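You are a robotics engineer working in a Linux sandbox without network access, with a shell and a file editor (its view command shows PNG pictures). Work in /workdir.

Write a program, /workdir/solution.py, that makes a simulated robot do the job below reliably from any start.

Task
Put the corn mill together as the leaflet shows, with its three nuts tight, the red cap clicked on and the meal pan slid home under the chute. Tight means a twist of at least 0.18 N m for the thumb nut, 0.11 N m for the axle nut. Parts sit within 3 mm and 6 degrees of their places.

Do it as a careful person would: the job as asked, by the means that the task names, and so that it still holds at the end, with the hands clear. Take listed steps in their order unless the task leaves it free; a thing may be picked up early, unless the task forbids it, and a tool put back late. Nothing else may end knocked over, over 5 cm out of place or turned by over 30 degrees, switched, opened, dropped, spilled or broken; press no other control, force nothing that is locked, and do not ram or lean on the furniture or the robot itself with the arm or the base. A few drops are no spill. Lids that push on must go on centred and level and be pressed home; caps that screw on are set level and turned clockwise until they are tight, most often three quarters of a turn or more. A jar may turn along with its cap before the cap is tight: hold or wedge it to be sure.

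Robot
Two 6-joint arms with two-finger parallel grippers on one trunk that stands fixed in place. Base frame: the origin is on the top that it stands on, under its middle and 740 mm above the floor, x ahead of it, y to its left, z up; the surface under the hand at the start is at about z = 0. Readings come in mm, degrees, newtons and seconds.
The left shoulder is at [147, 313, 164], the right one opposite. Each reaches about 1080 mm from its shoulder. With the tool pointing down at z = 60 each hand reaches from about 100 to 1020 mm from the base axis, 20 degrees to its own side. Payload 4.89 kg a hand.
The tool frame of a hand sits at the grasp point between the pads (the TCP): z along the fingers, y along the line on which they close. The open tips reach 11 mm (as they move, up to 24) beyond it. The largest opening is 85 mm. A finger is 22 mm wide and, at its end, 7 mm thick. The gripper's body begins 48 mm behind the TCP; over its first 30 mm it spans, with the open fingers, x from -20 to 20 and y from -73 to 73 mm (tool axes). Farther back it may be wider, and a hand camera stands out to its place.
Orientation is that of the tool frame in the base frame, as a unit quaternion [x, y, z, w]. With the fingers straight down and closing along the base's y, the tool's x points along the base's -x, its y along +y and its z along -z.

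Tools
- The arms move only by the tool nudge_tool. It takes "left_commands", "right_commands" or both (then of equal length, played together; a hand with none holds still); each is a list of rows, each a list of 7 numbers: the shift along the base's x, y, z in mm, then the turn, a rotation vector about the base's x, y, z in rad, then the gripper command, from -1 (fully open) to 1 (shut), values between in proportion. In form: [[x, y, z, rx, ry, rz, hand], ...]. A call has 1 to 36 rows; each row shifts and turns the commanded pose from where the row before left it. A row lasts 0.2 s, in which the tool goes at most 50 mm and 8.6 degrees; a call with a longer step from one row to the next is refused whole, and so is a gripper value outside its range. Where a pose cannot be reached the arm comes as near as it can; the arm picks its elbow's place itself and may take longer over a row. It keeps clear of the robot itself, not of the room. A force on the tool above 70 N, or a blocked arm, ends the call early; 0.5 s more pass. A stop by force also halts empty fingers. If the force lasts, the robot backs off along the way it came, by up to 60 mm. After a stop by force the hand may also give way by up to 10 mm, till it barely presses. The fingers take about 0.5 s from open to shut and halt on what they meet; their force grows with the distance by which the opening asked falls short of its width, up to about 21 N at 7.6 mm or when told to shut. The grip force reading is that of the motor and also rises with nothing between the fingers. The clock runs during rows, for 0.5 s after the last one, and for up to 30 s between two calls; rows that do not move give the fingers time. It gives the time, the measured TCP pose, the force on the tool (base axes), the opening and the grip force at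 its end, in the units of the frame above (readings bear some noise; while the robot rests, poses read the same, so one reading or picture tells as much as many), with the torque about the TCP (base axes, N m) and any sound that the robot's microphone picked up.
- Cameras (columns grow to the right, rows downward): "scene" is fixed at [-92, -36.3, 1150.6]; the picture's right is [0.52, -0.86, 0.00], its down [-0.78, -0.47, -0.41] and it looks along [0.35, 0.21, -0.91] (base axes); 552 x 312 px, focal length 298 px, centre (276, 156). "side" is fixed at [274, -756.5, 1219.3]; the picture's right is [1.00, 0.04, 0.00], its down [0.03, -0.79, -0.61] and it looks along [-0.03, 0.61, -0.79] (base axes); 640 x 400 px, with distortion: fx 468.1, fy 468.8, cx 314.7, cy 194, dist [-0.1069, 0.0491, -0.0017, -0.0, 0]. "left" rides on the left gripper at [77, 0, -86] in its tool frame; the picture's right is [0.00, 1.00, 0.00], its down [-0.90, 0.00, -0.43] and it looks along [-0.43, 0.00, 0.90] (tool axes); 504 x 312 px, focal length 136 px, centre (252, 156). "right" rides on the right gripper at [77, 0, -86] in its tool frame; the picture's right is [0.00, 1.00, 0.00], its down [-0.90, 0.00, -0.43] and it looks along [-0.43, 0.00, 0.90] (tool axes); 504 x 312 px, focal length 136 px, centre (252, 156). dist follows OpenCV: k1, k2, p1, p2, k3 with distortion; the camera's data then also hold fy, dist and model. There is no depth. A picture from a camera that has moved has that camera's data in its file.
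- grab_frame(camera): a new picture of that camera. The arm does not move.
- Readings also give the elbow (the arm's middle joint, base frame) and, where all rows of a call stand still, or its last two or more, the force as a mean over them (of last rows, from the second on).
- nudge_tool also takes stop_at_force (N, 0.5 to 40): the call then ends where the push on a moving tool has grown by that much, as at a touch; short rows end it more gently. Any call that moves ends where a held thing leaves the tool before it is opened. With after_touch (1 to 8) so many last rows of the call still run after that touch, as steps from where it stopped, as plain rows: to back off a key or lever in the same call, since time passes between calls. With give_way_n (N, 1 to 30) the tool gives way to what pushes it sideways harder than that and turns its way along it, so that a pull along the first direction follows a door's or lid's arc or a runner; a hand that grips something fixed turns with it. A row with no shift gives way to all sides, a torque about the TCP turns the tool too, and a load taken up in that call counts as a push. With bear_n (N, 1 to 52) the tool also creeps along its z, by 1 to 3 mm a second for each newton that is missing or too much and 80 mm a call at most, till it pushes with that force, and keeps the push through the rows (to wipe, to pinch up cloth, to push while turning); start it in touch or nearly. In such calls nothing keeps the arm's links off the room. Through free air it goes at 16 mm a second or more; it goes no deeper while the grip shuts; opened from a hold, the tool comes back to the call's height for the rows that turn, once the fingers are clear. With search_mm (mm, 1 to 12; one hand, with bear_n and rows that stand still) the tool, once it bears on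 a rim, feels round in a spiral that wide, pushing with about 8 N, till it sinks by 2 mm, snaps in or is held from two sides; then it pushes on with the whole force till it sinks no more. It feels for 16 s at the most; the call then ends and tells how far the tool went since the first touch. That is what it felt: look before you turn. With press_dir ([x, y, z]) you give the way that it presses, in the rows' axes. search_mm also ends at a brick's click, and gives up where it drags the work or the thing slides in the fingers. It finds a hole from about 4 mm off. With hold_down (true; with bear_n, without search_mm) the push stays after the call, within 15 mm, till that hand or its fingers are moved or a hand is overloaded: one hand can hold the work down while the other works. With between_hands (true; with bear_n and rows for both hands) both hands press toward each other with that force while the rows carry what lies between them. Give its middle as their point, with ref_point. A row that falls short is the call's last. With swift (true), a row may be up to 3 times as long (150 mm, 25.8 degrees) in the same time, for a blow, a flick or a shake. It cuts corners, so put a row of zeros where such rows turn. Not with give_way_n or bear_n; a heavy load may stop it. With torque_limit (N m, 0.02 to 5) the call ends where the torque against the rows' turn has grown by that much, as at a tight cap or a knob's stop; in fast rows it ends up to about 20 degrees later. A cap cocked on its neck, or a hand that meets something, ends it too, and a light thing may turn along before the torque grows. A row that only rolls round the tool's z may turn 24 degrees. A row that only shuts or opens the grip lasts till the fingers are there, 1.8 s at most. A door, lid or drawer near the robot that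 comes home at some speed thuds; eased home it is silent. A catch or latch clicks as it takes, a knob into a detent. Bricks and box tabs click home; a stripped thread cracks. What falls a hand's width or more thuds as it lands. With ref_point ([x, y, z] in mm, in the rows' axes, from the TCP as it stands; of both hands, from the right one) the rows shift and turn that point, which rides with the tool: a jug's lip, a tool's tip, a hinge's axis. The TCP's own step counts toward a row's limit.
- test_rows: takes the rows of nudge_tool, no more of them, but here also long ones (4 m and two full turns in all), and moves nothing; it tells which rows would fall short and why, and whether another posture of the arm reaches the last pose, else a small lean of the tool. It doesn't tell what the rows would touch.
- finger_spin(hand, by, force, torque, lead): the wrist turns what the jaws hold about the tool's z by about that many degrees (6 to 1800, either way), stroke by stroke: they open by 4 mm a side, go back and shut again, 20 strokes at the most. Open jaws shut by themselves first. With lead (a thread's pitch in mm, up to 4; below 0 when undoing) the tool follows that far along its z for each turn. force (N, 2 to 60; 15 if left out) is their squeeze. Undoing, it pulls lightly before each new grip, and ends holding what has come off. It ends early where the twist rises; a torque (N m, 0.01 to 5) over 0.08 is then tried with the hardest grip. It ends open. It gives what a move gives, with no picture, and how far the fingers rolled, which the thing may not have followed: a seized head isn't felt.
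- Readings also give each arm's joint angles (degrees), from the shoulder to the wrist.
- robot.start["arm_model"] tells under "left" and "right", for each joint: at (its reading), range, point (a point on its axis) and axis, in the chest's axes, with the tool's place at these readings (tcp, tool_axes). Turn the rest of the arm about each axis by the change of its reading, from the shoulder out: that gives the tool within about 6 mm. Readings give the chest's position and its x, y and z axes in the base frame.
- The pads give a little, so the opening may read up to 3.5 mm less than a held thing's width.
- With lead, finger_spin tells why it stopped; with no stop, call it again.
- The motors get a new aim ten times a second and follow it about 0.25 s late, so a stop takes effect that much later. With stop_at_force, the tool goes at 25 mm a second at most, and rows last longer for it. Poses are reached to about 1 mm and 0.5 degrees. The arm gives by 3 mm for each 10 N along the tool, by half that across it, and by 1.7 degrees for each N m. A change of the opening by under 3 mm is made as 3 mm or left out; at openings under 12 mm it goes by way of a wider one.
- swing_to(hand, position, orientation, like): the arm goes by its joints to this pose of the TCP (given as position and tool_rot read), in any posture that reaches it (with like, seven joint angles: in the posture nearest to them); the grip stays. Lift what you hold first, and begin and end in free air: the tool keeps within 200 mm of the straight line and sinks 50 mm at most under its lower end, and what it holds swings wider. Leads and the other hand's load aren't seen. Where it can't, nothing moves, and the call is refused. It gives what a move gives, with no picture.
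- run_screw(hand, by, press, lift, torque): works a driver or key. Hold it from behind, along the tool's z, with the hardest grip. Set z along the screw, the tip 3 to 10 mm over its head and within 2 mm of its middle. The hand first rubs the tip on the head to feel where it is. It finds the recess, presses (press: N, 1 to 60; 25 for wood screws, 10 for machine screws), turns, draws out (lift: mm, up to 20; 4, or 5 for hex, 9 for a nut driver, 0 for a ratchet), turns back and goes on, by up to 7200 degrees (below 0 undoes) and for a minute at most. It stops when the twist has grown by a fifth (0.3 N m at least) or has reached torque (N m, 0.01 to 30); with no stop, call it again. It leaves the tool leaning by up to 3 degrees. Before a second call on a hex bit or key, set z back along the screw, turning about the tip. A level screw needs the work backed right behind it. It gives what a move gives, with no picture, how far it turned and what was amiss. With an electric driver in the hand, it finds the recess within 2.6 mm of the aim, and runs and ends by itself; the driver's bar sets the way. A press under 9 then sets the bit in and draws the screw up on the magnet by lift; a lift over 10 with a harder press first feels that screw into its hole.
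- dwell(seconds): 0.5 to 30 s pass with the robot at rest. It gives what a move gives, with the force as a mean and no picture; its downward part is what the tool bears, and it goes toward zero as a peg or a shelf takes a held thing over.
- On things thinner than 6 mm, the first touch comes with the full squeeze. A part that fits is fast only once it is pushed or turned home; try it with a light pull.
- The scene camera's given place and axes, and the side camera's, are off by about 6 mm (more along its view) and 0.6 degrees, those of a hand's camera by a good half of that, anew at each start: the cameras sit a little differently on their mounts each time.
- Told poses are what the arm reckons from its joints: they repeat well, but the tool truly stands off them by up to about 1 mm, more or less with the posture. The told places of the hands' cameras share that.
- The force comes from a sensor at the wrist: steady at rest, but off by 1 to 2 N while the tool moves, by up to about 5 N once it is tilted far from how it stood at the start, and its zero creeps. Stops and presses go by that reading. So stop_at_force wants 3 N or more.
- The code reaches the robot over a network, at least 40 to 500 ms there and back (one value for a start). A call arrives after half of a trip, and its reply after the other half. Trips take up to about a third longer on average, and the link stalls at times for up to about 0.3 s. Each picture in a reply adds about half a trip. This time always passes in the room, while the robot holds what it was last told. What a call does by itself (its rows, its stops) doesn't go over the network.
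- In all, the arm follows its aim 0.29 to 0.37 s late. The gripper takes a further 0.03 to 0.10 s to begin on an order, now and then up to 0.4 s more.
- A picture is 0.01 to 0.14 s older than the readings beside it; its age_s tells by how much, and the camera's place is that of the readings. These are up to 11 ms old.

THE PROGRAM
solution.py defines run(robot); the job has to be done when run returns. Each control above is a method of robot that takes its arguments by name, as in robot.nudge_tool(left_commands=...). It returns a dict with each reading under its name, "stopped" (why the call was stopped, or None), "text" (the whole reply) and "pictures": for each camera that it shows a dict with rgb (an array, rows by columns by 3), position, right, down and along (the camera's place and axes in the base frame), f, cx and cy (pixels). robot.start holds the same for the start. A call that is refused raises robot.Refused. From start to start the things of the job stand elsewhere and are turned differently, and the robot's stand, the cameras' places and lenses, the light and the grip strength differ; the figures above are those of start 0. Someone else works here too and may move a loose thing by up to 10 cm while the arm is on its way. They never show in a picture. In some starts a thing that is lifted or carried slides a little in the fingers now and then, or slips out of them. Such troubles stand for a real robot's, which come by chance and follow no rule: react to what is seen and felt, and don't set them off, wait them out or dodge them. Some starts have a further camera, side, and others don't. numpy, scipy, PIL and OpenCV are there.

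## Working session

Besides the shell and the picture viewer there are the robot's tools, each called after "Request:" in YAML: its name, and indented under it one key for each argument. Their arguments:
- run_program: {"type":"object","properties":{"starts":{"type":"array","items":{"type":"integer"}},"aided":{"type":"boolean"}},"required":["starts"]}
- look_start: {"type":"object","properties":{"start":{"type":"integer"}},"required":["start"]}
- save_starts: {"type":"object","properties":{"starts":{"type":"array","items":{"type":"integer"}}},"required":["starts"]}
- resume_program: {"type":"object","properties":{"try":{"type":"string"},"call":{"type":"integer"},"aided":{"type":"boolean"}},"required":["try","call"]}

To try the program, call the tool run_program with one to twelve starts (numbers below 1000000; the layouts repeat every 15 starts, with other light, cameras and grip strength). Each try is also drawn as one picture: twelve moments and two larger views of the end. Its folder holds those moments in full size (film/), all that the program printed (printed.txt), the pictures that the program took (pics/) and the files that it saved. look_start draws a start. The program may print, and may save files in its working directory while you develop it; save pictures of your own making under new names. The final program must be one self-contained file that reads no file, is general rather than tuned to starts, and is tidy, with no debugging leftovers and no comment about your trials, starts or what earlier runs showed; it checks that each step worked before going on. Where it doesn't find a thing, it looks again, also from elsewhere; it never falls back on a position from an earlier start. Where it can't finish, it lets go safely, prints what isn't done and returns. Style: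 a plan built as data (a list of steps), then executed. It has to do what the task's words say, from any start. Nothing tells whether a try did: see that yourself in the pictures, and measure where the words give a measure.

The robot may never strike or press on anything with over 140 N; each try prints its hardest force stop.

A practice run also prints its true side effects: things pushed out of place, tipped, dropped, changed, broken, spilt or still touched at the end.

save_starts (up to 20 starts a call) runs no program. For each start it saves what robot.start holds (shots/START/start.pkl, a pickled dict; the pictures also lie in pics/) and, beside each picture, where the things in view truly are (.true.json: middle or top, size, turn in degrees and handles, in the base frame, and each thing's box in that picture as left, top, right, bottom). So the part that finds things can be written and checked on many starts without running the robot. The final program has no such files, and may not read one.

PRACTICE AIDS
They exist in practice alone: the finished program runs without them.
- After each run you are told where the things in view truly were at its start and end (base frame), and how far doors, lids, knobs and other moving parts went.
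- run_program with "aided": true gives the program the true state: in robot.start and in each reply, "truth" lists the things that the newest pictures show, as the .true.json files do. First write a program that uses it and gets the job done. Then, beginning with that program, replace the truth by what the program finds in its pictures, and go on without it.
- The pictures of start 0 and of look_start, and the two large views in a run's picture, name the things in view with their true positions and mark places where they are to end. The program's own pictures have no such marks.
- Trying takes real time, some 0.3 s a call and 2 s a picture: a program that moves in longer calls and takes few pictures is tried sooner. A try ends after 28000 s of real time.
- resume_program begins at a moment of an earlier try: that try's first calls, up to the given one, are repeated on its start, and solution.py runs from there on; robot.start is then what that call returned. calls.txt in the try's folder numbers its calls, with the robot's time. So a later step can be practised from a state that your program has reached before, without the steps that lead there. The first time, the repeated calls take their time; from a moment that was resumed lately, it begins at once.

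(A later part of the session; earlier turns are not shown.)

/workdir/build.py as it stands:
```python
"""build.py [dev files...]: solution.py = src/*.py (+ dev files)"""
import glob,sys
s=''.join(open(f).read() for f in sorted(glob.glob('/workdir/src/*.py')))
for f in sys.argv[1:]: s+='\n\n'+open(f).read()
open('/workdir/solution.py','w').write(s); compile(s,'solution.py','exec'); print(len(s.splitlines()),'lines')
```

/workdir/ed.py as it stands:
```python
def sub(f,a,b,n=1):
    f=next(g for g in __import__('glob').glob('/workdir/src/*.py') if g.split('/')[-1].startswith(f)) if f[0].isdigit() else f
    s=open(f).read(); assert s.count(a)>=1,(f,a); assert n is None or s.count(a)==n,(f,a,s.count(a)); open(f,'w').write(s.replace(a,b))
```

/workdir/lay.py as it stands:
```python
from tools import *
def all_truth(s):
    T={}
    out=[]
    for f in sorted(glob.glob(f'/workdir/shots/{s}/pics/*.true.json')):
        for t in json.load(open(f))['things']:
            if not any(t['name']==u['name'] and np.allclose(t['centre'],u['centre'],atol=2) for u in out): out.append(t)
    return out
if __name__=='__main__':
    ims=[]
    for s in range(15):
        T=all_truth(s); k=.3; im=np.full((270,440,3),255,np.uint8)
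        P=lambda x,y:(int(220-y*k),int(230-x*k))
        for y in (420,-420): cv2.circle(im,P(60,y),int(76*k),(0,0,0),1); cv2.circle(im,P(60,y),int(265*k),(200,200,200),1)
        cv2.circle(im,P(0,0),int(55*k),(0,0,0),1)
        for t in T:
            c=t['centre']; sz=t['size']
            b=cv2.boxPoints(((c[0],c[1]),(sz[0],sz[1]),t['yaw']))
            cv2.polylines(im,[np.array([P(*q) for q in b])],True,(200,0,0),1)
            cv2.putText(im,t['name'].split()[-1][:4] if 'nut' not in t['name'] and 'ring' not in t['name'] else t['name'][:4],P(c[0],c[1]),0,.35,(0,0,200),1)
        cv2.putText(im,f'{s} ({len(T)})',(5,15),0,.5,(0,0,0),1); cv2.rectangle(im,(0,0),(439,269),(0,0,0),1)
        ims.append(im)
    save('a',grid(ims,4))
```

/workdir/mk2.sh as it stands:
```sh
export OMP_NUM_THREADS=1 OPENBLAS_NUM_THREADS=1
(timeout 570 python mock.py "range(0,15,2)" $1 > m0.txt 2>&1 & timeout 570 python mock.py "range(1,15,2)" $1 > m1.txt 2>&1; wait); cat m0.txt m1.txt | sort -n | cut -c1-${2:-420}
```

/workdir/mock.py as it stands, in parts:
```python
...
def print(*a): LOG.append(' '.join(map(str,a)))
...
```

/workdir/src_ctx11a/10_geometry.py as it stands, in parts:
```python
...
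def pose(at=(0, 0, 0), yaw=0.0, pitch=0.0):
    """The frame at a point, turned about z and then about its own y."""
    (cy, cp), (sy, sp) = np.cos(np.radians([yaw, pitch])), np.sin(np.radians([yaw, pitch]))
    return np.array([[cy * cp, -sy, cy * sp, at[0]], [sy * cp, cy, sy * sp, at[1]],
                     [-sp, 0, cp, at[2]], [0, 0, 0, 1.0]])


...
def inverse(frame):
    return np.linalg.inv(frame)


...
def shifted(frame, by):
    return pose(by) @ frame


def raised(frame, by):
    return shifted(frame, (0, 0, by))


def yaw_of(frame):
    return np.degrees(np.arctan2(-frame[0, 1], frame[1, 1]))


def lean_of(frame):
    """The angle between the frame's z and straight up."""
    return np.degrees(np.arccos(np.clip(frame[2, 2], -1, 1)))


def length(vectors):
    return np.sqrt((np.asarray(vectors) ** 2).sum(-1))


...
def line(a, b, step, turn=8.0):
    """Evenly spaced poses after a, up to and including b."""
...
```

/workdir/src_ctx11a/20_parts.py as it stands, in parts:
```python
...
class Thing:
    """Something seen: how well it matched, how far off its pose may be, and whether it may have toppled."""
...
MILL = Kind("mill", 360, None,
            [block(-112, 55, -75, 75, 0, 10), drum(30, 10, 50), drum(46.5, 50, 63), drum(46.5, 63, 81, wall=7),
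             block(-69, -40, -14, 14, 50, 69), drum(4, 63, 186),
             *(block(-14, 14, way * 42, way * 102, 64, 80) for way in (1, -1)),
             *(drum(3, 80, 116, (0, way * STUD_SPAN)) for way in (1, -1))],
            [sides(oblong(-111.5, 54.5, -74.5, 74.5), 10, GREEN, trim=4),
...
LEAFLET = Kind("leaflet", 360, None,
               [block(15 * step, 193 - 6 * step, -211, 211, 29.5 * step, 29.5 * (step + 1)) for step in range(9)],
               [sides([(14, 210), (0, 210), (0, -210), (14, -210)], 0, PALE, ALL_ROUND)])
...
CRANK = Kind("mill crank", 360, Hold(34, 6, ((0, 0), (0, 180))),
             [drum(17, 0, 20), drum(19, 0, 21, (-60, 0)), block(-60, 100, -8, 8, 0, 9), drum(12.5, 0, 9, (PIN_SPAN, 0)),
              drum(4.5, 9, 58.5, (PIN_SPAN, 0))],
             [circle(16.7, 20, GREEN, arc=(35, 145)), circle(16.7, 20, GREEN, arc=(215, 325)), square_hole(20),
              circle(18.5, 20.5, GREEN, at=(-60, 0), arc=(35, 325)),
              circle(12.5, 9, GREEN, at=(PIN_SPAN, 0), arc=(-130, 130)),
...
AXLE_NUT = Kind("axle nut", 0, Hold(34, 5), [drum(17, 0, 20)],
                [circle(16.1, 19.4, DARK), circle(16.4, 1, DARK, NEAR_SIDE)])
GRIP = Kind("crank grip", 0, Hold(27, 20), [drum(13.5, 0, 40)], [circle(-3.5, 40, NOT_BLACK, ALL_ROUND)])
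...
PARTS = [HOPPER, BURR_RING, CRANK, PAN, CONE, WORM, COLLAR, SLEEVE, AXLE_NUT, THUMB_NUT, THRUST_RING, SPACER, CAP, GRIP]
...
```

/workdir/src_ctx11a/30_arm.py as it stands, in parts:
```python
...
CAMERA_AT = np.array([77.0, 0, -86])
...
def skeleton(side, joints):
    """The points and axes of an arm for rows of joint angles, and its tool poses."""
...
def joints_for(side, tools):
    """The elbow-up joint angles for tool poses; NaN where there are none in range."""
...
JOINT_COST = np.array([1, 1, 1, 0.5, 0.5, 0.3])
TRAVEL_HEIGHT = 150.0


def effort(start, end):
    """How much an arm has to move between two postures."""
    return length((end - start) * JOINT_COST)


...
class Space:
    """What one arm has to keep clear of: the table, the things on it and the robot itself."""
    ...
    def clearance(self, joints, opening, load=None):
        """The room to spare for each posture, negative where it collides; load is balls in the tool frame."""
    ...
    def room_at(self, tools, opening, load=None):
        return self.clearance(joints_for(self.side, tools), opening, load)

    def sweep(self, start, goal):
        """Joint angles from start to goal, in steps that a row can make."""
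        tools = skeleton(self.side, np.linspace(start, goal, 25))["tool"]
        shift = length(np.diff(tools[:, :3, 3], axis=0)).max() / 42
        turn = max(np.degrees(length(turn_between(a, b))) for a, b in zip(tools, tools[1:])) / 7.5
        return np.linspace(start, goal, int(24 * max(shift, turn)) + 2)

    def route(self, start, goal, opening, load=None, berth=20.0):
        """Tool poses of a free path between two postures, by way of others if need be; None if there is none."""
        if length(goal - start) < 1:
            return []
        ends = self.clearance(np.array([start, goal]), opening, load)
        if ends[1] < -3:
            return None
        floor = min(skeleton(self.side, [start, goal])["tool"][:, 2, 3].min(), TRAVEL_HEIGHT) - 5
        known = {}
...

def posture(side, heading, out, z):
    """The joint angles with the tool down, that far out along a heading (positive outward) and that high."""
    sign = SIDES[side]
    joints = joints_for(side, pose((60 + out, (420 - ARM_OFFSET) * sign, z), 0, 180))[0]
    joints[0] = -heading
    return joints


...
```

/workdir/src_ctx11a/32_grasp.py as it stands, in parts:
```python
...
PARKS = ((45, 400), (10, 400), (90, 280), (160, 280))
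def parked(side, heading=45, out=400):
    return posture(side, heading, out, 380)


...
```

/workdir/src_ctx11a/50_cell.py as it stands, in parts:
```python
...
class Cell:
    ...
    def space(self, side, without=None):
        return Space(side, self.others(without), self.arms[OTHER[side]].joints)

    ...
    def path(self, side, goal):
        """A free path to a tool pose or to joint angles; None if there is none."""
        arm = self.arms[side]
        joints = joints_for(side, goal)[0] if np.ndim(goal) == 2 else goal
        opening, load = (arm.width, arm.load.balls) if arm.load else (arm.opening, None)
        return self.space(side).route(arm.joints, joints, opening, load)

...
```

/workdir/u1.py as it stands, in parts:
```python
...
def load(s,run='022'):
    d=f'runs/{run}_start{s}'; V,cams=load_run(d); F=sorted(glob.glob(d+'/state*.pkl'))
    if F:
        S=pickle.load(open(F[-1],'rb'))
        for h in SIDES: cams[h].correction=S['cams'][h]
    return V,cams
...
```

```bash
cd /workdir && tail -32 runs/035_start147/calls.txt | tr '\n' ';'; echo; ls runs/035_start147/pics | tail -8; cat runs/035_start147/pics/$(ls runs/035_start147/pics | grep json | tail -1); cat src/40_robot.py; sed -n 114,136p runs/036_start147/log.txt | cut -c1-220
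```

```text
466 1075.7 s grab_frame;467 1077.7 s nudge_tool;468 1079.9 s nudge_tool;469 1080.3 s grab_frame;470 1082.0 s nudge_tool;471 1084.3 s nudge_tool;472 1084.7 s grab_frame;473 1089.8 s nudge_tool;474 1090.2 s grab_frame;475 1092.2 s nudge_tool;476 1093.9 s nudge_tool;477 1095.6 s nudge_tool;478 1100.7 s nudge_tool;479 1102.3 s nudge_tool;480 1103.8 s nudge_tool;481 1105.6 s nudge_tool;482 1113.5 s nudge_tool;483 1115.0 s nudge_tool;484 1116.3 s test_rows;485 1121.4 s nudge_tool;486 1121.8 s grab_frame;487 1123.9 s nudge_tool;488 1125.8 s nudge_tool;489 1126.2 s grab_frame;490 1127.9 s nudge_tool;491 1130.3 s nudge_tool;492 1130.8 s grab_frame;493 1137.9 s nudge_tool;494 1140.2 s nudge_tool;495 1142.4 s nudge_tool;496 1143.9 s nudge_tool;497 1146.4 s nudge_tool;
525_left.json
525_left.png
538_left.json
538_left.png
541_left.json
541_left.png
544_left.json
544_left.png
{"position": [206.4, -272.5, 237.6], "right": [0.9651, 0.2621, 0.0029], "down": [0.236, -0.8736, 0.4256], "along": [0.1141, -0.41, -0.9049], "f": 136.0, "cx": 252.0, "cy": 156.0, "age_s": 0.027}

# ---------------------------------------------------------------- driving an arm

ROWS_A_CALL = 36
FALLEN_SHORT = 8.0


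class Arm:
    """One arm with its hand: what it reads and its basic moves."""

    def __init__(self, robot, side, readings):
        self.robot, self.side, self.readings = robot, side, readings
        self.opening, self.aim, self.load, self.heard_click = self.width, self.pose, None, False

    @property
    def pose(self):
        frame = pose(self.readings[f"{self.side}_position"])
        frame[:3, :3] = Rotation.from_quat(self.readings[f"{self.side}_tool_rot"]).as_matrix()
        return frame

    @property
    def joints(self):
        return np.array(self.readings[f"{self.side}_joint angles"], float)[[0, 1, 3, 4, 5, 6]]

    @property
    def width(self):
        return self.readings[f"{self.side}_gripper_width"]

    @property
    def twist(self):
        return self.readings[f"{self.side}_torque"][2]

    @property
    def roll_room(self):
        """How far the wrist can still turn clockwise and anticlockwise."""
        roll = SIDES[self.side] * self.joints[5]
        return JOINT_HIGH[5] + roll, JOINT_HIGH[5] - roll

    def call(self, control, **arguments):
        try:
            reply = getattr(self.robot, control)(**arguments)
        except self.robot.Refused as refusal:
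            raise Setback(f"{control} was refused: {refusal}") from refusal
        self.readings.update(reply)
        self.heard_click |= any(sound in str(reply.get("heard")) for sound in ("snap", "click"))
        return reply

    def commands(self, start, poses):
        """The rows that lead from start through the poses."""
        hand = float(np.clip(1 - 2 * self.opening / FULL_OPENING, -1, 1))
        rows = [[*(b[:3, 3] - a[:3, 3]), *turn_between(a, b), hand] for a, b in zip([start, *poses], poses)]
        return np.array(rows).tolist()

    def can_follow(self, poses):
        """Whether the robot itself finds all the poses in reach, from one to the next."""
        poses = list(poses)[::-1][::len(poses) // ROWS_A_CALL + 1][::-1]
        reply = self.call("test_rows", **{f"{self.side}_commands": self.commands(self.aim, poses)})
        return "fall short" not in reply["text"]

    def follow(self, poses, **options):
        """Runs through the poses, a row each, and returns why it stopped early, if it did."""
        rows, stopped = self.commands(self.aim, poses), None
        while rows and not stopped:
            stopped = self.call("nudge_tool", **{f"{self.side}_commands": rows[:ROWS_A_CALL]}, **options)["stopped"]
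            rows = rows[ROWS_A_CALL:]
        if not stopped and "bear_n" not in options and length(self.pose[:3, 3] - poses[-1][:3, 3]) > FALLEN_SHORT:
            stopped = "it fell short"
        self.aim = self.pose if stopped or "bear_n" in options else poses[-1]
        return stopped

    def move(self, goal, step=40.0, **options):
        return self.follow(line(self.aim, goal, step), **options)

    def stay(self, rows=1, **options):
        return self.follow([self.aim] * rows, **options)

    def open_to(self, opening):
        self.opening = opening
        return self.stay()

    def align(self, goal, within=0.3):
        """Comes down on a pose from the same side each time, which takes up the play in the joints."""
        outward = unit((goal[:3, 3] - [60, 420 * SIDES[self.side], 0]) * [1, 1, 0])
        above = shifted(goal, 2 * np.cross(UP, outward) + 3 * UP)
        for _ in range(3):
            stopped = self.follow([*line(self.aim, above, 25), above, goal])
            self.aim = self.pose
            if stopped or gap(self.pose, goal) < within:
                break
        return stopped
[991] DONE axle nut (array([ -0.6,  -0.4, 173. ]), 175.0, 0) call 431
[1009] PICK crank grip [ 144. -586.] right lean 10 worth 12.3 park 10 call 435
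[1018]   lifted w 26.0 held [ 3.83  0.   46.74] true-est [-0.3  0.3 -0.4] yaw 0.0 tilt 0/0.0
[1049] PICK crank grip [ 290. -400.] left lean 0 worth 10.2 park 10 call 452
[1058]   lifted w 26.0 held [-0.2   0.   43.63] true-est [-0.8 -0.2  0.4] yaw 0.0 tilt 1/0.0
[1064]   measured [ 0.07 -0.05  0.01] match 0.37 true-est [-1.4 -0.7 -0.4] yaw 0.0 tilt 1/0.2
[1064]   pin [ 0.46 -0.   -0.  ] match 0.47 true-est [ 0.1 -0.8  0.7] yaw -0.2 tilt 0/0.0
[1075]   sink to 159.5 free foot [ 99.9   0.5 160.1] F [0.7 0.  1. ] true-est [ 1.2 -0.5 -0.1] yaw 0.0 tilt 1/0.2 
[1076]   sink to 154.0 stop foot [100.5   0.4 158.6] F [0.2 0.1 1.5] true-est [ 0.5 -1.4 -0.6] yaw 0.0 tilt 2/0.1 
[1080] DONE crank grip (array([ 99.4,   0.6, 162. ]), 91.0, 0) call 468
[1232] PICK grip cap [ 228. -346.] left lean 10 worth 13.7 park 160 call 504
[1241]   lifted w 17.7 held [-3.13  0.   30.29] true-est [-1.   0.2 -0.4] yaw 0.0 tilt 0/0.2
[1287] PICK grip cap [ 250. -340.] left lean 0 worth 11.6 park 10 call 522
[1296]   lifted w 17.7 held [ 0.01  0.   27.29] true-est [-0.6 -0.3  0.3] yaw 0.0 tilt 1/0.1
[1300]   measured [-0.04  0.11 -0.  ] match 0.52 true-est [-0.6 -0.8  0.3] yaw 0.0 tilt 1/0.0
[1300]   pin [0.12 0.44 0.  ] match 0.40 true-est [ 0.4 -0.9  0.7] yaw 0.4 tilt 0/0.0
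[1308]   sink to 203.5 free foot [100.4   0.3 203.6] F [-0.5 -0.1  0.5] true-est [-0.3 -0.4  0.4] yaw 0.0 tilt 1/0.0 
[1308]     SOUND heard: snap ['heard']
[1310]   stay {'bear_n': 20} moved [ 2.1  0.1 -7.6] z 223.3 F [ 5.3  0.7 16.7]  true-est [ 0.3 -0.4  1. ] yaw 0.0 tilt 1/0.7 heard: snap
[1329]   centred true-est [ 0.6 -1.3  0.7] yaw 0.9 tilt 0/0.0
[1329] DONE grip cap (array([ 99.4,   0.6, 202. ]), 131.0, 0) call 546
[1340] END
```

```bash
cd /workdir && cat > w34.py <<'EOF'
exec(open('w1.py').read()); import json
K={k.name:k for k in PARTS}
S=pickle.load(open('runs/036_start147/state15.pkl','rb'))
things=[Thing(MILL,S['mill'],doubt=0),Thing(LEAFLET,S['leaflet'],doubt=3)]+[Thing(K[n],p,doubt=0) for n,p in S['fitted']]
def tool_of(f):
    j=json.load(open(f)); C=pose(j['position']); C[:3,:3]=Rotation.from_matrix(np.array([j['right'],j['down'],j['along']]).T).as_matrix()
    M=pose(CAMERA_AT); M[:3,:3]=Rotation.from_matrix(np.array([[0,1,0],[-.9,0,-.43],[-.43,0,.9]]).T).as_matrix()
    return C@inverse(M)
T=tool_of('runs/035_start147/pics/544_left.json'); print(T[:3,3],yaw_of(T),lean_of(T)); J=joints_for('left',T)[0]; print(J)
if __name__=='__main__':
  for park in PARKS:
    sp=Space('left',things,parked('right',*park)); print(park,'clear',sp.clearance(J[None],32),Space('left',[],parked('right',*park)).clearance(J[None],32),[ (t.kind.name,Space('left',[t],parked('right',45,400)*0+parked('right',*park)).clearance(J[None],32).round(1)) for t in things if t.kind in(CRANK,GRIP,AXLE_NUT)])
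    for dz in (0,20,40,60,100,180): print('  up',dz,sp.room_at(raised(T,dz),32),end='')
    print()
    for goal in PARKS[:2]: print('  route',goal,sp.route(J,parked('left',*goal),32) is not None)
EOF
python w34.py
```

```text
[ 226.69 -346.23  151.13] -74.80507910022308 179.61287492201868
[ 67.95  43.12  58.73 101.52  90.21  -6.85]
(45, 400) clear [-57.8] [-57.8] [('mill crank', array([-57.8])), ('axle nut', array([-57.8])), ('crank grip', array([-57.8]))]
  up 0 [-57.8]  up 20 [-51.01]  up 40 [-46.79]  up 60 [-42.3]  up 100 [-36.04]  up 180 [-53.32]
  route (45, 400) True
  route (10, 400) True
(10, 400) clear [26.27] [26.27] [('mill crank', array([26.3])), ('axle nut', array([26.3])), ('crank grip', array([26.3]))]
  up 0 [26.27]  up 20 [41.35]  up 40 [50.]  up 60 [50.]  up 100 [50.]  up 180 [-11.33]
  route (45, 400) True
  route (10, 400) True
(90, 280) clear [-111.5] [-111.5] [('mill crank', array([-111.5])), ('axle nut', array([-111.5])), ('crank grip', array([-111.5]))]
  up 0 [-111.5]  up 20 [-109.06]  up 40 [-108.3]  up 60 [-112.41]  up 100 [-102.56]  up 180 [-89.83]
  route (45, 400) True
  route (10, 400) True
(160, 280) clear [8.65] [8.65] [('mill crank', array([8.6])), ('axle nut', array([8.6])), ('crank grip', array([8.6]))]
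  up 0 [8.65]  up 20 [-16.11]  up 40 [-33.92]  up 60 [-50.69]  up 100 [-77.15]  up 180 [-85.4]
  route (45, 400) False
  route (10, 400) False
```

```bash
cd /workdir && cat > w35.py <<'EOF'
exec(open('w34.py').read().split("if __name__")[0]); import time
sp=Space('left',things,parked('right',160,280))
prev=tool_of('runs/035_start147/pics/525_left.json'); print(prev[:3,3],yaw_of(prev)); P=joints_for('left',raised(prev,20))[0]
print(sp.clearance(np.linspace(J,P,20),32).round())
for park in PARKS: print(park,sp.clearance(np.linspace(J,parked('left',*park),20),32).round())
for yaw in (-75,-45,0,-120):
    G=joints_for('left',pose((410,-120,258),yaw,180))[0]; print(yaw,sp.clearance(np.linspace(J,G,20),18).round(), sp.route(J,G,18) is not None)
for by in ((40,0,0),(80,0,0),(0,40,0),(0,80,0),(60,60,0),(120,0,0),(0,120,0),(100,100,0)):
    print(by,sp.room_at(line(T,shifted(T,by),15),32).round())
EOF
python w35.py
```

```text
[ 226.69 -346.23  151.13] -74.80507910022308 179.61287492201868
[ 67.95  43.12  58.73 101.52  90.21  -6.85]
[ 408.48 -116.98  275.21] -44.78928180886542
[  9.  -6. -12. -15. -15. -11.  -5.  12.  33.  50.  50.  50.  50.  50.  50.  47.  46.  50.  50.  50.]
(45, 400) [ 9. -2. 50. 50. 50. 50. 49. 30. 17. 29. 50. 50. 50. 50. 50. 50. 50. 50. 50. 50.]
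(10, 400) [  9. -11.  14.  50.  50.  43.  45.  50.  50.  50.  50.  50.  50.  50.  50.  50.  50.  50.  50.  50.]
(90, 280) [ 9. 27. 50. 50. 48. 19.  9. 50. 50. 50. 50. 50. 50. 50. 50. 50. 50. 50. 50. 50.]
(160, 280) [  9.  50.  50.  -0. -18.  36.  29.  49.  50.  50.  49.  -7. -44. -56. -50. -26.  13.  50.  50.  50.]
-75 [  9.  -4.  -8. -10.  -8.  -4.  10.  27.  47.  50.  50.  50.  50.  50.  44.  33.  26.  20.  20.  26.] False
-45 [  9.  -4.  -8. -10.  -8.  -4.  10.  27.  47.  50.  50.  50.  50.  50.  42.  31.  24.  18.  20.  26.] False
0 [  9.  -4.  -8. -10.  -8.  -4.  10.  27.  47.  50.  50.  50.  50.  50.  42.  31.  24.  18.  20.  26.] False
-120 [  9.  -4.  -8. -10.  -8.  -4.  10.  27.  47.  50.  50.  50.  50.  50.  50.  41.  33.  27.  23.  26.] False
(40, 0, 0) [-1. -2. -2.]
(80, 0, 0) [-1. -2. -2. -1.  7. 14.]
(0, 40, 0) [16. 26. 39.]
(0, 80, 0) [16. 26. 39. 50. 50. 50.]
(60, 60, 0) [10. 14. 21. 30. 42. 49.]
(120, 0, 0) [-1. -2. -2. -0. 11. 22. 35. 50.]
(0, 120, 0) [18. 29. 44. 50. 50. 50. 49. 45.]
(100, 100, 0) [10. 14. 21. 30. 42. 49. 40. 33. 29. 23.]
```

```bash
cd /workdir && cat > /tmp/e.py <<'EOF'
import sys; sys.path.insert(0,'/workdir')
from ed import sub
sub('30','''TRAVEL_HEIGHT = 150.0
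''','''TRAVEL_HEIGHT = 150.0
# The room that a path leaves if it can, the least that a plan may count on, and the least for getting out of a nook.
WIDE, NARROW, BARE = 20.0, 5.0, 0.0
SIDESTEPS = ((80, 0, 0), (-80, 0, 0), (0, 80, 0), (0, -80, 0))
''')
s=open('/workdir/src/30_arm.py').read()
a=s.index('    def route('); b=s.index('def posture(')
new='''    def stops_near(self, end, far_end, berth):
        """The postures by way of which a path may leave one of its ends."""
        tool = skeleton(self.side, end)["tool"][0]
        tools = [frame for rise in (40, 100, 180) for frame in (raised(tool, rise), tool @ pose((0, 0, -rise)))]
        stops = list(joints_for(self.side, tools + [shifted(tool, by) for by in SIDESTEPS if berth < WIDE]))
        for (out, z), share in itertools.product(((280, 380), (400, 200), (400, 330), (560, 330)), (0, 0.5)):
            stops.append(posture(self.side, 0, out, z))
            stops[-1][[0, 5]] = (end + share * (far_end - end))[[0, 5]]
        return stops

    def route(self, start, goal, opening, load=None, berths=(WIDE, NARROW)):
        """Tool poses of a free path between two postures, with the first berth that allows one; None if none does."""
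        if length(goal - start) < 1:
            return []
        ends = self.clearance(np.array([start, goal]), opening, load)
        if ends[1] < -3 or not berths:
            return None
        end_points, berth, known = skeleton(self.side, [start, goal])["tool"][:, :3, 3], berths[0], {}
        floor = min(*end_points[:, 2], TRAVEL_HEIGHT) - 5
        stops = [start, goal, *self.stops_near(start, goal, berth), *self.stops_near(goal, start, berth)]

        def leg(i, j):
            if (i, j) not in known:
                steps = self.sweep(stops[i], stops[j])
                fine = np.linspace(stops[i], stops[j], 2 * len(steps) - 1)
                tools = skeleton(self.side, fine)["tool"]
                away = length(tools[:, None, :3, 3] - end_points)
                wanted = np.minimum(ends - 2 + berth / 130 * away, berth).min(1)
                free = tools[:, 2, 3].min() > floor and (self.clearance(fine, opening, load) > wanted).all()
                known[i, j] = steps[1:] if free else None
            return known[i, j]

        usable = 2 + np.flatnonzero(self.clearance(np.array(stops[2:]), opening, load) > min(berth, NARROW))
        chains = [(0, *via, 1) for count in range(3) for via in itertools.permutations(usable, count)]
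        chains.sort(key=lambda chain: sum(effort(stops[i], stops[j]) + 5 for i, j in zip(chain, chain[1:])))
        for chain in chains:
            pairs = list(zip(chain, chain[1:]))
            if all(leg(*pair) is not None for pair in pairs[:1] + pairs[:0:-1]):
                return skeleton(self.side, np.vstack([leg(*pair) for pair in pairs]))["tool"]
        return self.route(start, goal, opening, load, berths[1:])


'''
open('/workdir/src/30_arm.py','w').write(s[:a]+new+s[b:])
sub('50','return self.space(side).route(arm.joints, joints, opening, load)','return self.space(side).route(arm.joints, joints, opening, load, (WIDE, NARROW, BARE))')
EOF
python /tmp/e.py; python lint.py; python w35.py | grep -v "^("; python w34.py | tail -3; grep -n "self.path\|cell.path\|\.go(" src/*.py
```

```text
dups []
unused ['run']
unused methods []
unused attrs set()
undefined step top
undefined y top
[ 226.69 -346.23  151.13] -74.80507910022308 179.61287492201868
[ 67.95  43.12  58.73 101.52  90.21  -6.85]
[ 408.48 -116.98  275.21] -44.78928180886542
[  9.  -6. -12. -15. -15. -11.  -5.  12.  33.  50.  50.  50.  50.  50.  50.  47.  46.  50.  50.  50.]
-75 [  9.  -4.  -8. -10.  -8.  -4.  10.  27.  47.  50.  50.  50.  50.  50.  44.  33.  26.  20.  20.  26.] True
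-45 [  9.  -4.  -8. -10.  -8.  -4.  10.  27.  47.  50.  50.  50.  50.  50.  42.  31.  24.  18.  20.  26.] True
0 [  9.  -4.  -8. -10.  -8.  -4.  10.  27.  47.  50.  50.  50.  50.  50.  42.  31.  24.  18.  20.  26.] True
-120 [  9.  -4.  -8. -10.  -8.  -4.  10.  27.  47.  50.  50.  50.  50.  50.  50.  41.  33.  27.  23.  26.] True
  up 0 [8.65]  up 20 [-16.11]  up 40 [-33.92]  up 60 [-50.69]  up 100 [-77.15]  up 180 [-85.4]
  route (45, 400) True
  route (10, 400) True
src/50_cell.py:95:        self.travel(side, self.path(side, goal))
src/50_cell.py:102:                    and self.path(side, retreat) is not None):
src/50_cell.py:112:        self.go(side, retreat)
src/50_cell.py:113:        self.go(OTHER[side], park)
src/50_cell.py:133:        path = self.path(side, over)
src/50_cell.py:142:            path = self.path_to_part(plan) if self.has_paths(plan, shift) else None
src/50_cell.py:157:                    self.go(side, tool)
src/60_carry.py:141:    path = cell.path(side, over)
src/60_carry.py:142:    cell.travel(side, cell.path(side, toward(tool, over, 70)) if path is None else path)
src/70_fit.py:55:        path = cell.path(side, shifted(tools[best], start)) if room[best] > -4 else None
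src/70_fit.py:238:    cell.go(side, raised(over, 10))
```

```bash
cd /workdir && cat > /tmp/e.py <<'EOF'
import sys; sys.path.insert(0,'/workdir')
from ed import sub
sub('30','''# The room that a path leaves if it can, the least that a plan may count on, and the least for getting out of a nook.
WIDE, NARROW, BARE = 20.0, 5.0, 0.0
''','''WIDE_BERTH, NARROW_BERTH, LEEWAY = 20.0, 5.0, 8.0
''')
sub('30','if berth < WIDE]','if berth < WIDE_BERTH]')
sub('30','berths=(WIDE, NARROW)):','berth=WIDE_BERTH):')
sub('30','''with the first berth that allows one; None if none does."""''','''by way of others if need be; None if there is none."""''')
sub('30','if ends[1] < -3 or not berths:','if ends[1] < -3:')
sub('30','''end_points, berth, known = skeleton(self.side, [start, goal])["tool"][:, :3, 3], berths[0], {}''','''end_points, known = skeleton(self.side, [start, goal])["tool"][:, :3, 3], {}''')
sub('30','> min(berth, NARROW))','> NARROW_BERTH)')
sub('30','return self.route(start, goal, opening, load, berths[1:])','return self.route(start, goal, opening, load, NARROW_BERTH) if berth > NARROW_BERTH else None')
sub('30','''    """What one arm has to keep clear of: the table, the things on it and the robot itself."""
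    side: str
    things: list
    other_joints: np.ndarray
''','''    """What one arm has to keep clear of: the table, the things on it and, less some leeway, the robot itself."""
    side: str
    things: list
    other_joints: np.ndarray
    leeway: float = 0.0
''')
sub('30','least = np.min([room.min(1) for room in body], 0)\n','least = np.min([room.min(1) for room in body], 0) + self.leeway\n')
sub('50','''        """A free path to a tool pose or to joint angles; None if there is none."""
        arm = self.arms[side]
''','''        """A free path to a tool pose or to joint angles, closer by the robot itself if need be, or None."""
        arm, space = self.arms[side], self.space(side)
''')
sub('50','''        return self.space(side).route(arm.joints, joints, opening, load, (WIDE, NARROW, BARE))
''','''        path = space.route(arm.joints, joints, opening, load)
        return replace(space, leeway=LEEWAY).route(arm.joints, joints, opening, load) if path is None else path
''')
EOF
python /tmp/e.py; python lint.py; python w35.py | grep -v "^(" | tail -4 | awk '{print $1,$NF}'; python w34.py | tail -2; bash mk2.sh "" 250
```

```text
dups []
unused ['run']
unused methods []
unused attrs set()
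undefined step top
undefined y top
-75 True
-45 True
0 True
-120 True
  route (45, 400) True
  route (10, 400) True
0 None 15 sim 797 cpu 52 ['stage cone burr True', 'stage burr ring True', 'stage axle nut True', 'stage grip cap True']
1 None 16 sim 738 cpu 43 ['stage feed worm True', 'stage spacing collar True', 'stage axle nut True']
2 None 16 sim 742 cpu 47 ['stage square drive sleeve True', 'stage cone burr True', 'stage thumb nut True']
3 None 16 sim 680 cpu 27 ['stage meal pan True']
4 None 16 sim 710 cpu 30 ['stage burr ring True', 'stage thumb nut True']
5 None 16 sim 644 cpu 27 []
6 None 16 sim 723 cpu 44 ['stage meal pan True', 'stage thumb nut True']
7 None 16 sim 728 cpu 43 ['stage stud spacer True', 'stage thumb nut True', 'stage grip cap True']
8 None 16 sim 662 cpu 23 []
9 None 16 sim 726 cpu 41 ['stage cone burr True', 'stage stud spacer True', 'stage grip cap True']
10 None 16 sim 673 cpu 33 ['stage stud spacer True']
11 None 16 sim 672 cpu 32 ['stage thumb nut True']
12 None 16 sim 725 cpu 48 ['stage meal pan True', 'stage crank grip True']
13 None 16 sim 662 cpu 27 []
14 None 16 sim 642 cpu 22 []
```

```bash
cd /workdir && rm -rf src_ctx11b && cp -r src src_ctx11b && python build.py && export OMP_NUM_THREADS=1 OPENBLAS_NUM_THREADS=1 && (nohup nice -n 19 python mock.py "range(15)" "range(11,15)" > m2.txt 2>&1 &)
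```

```text
2052 lines
```

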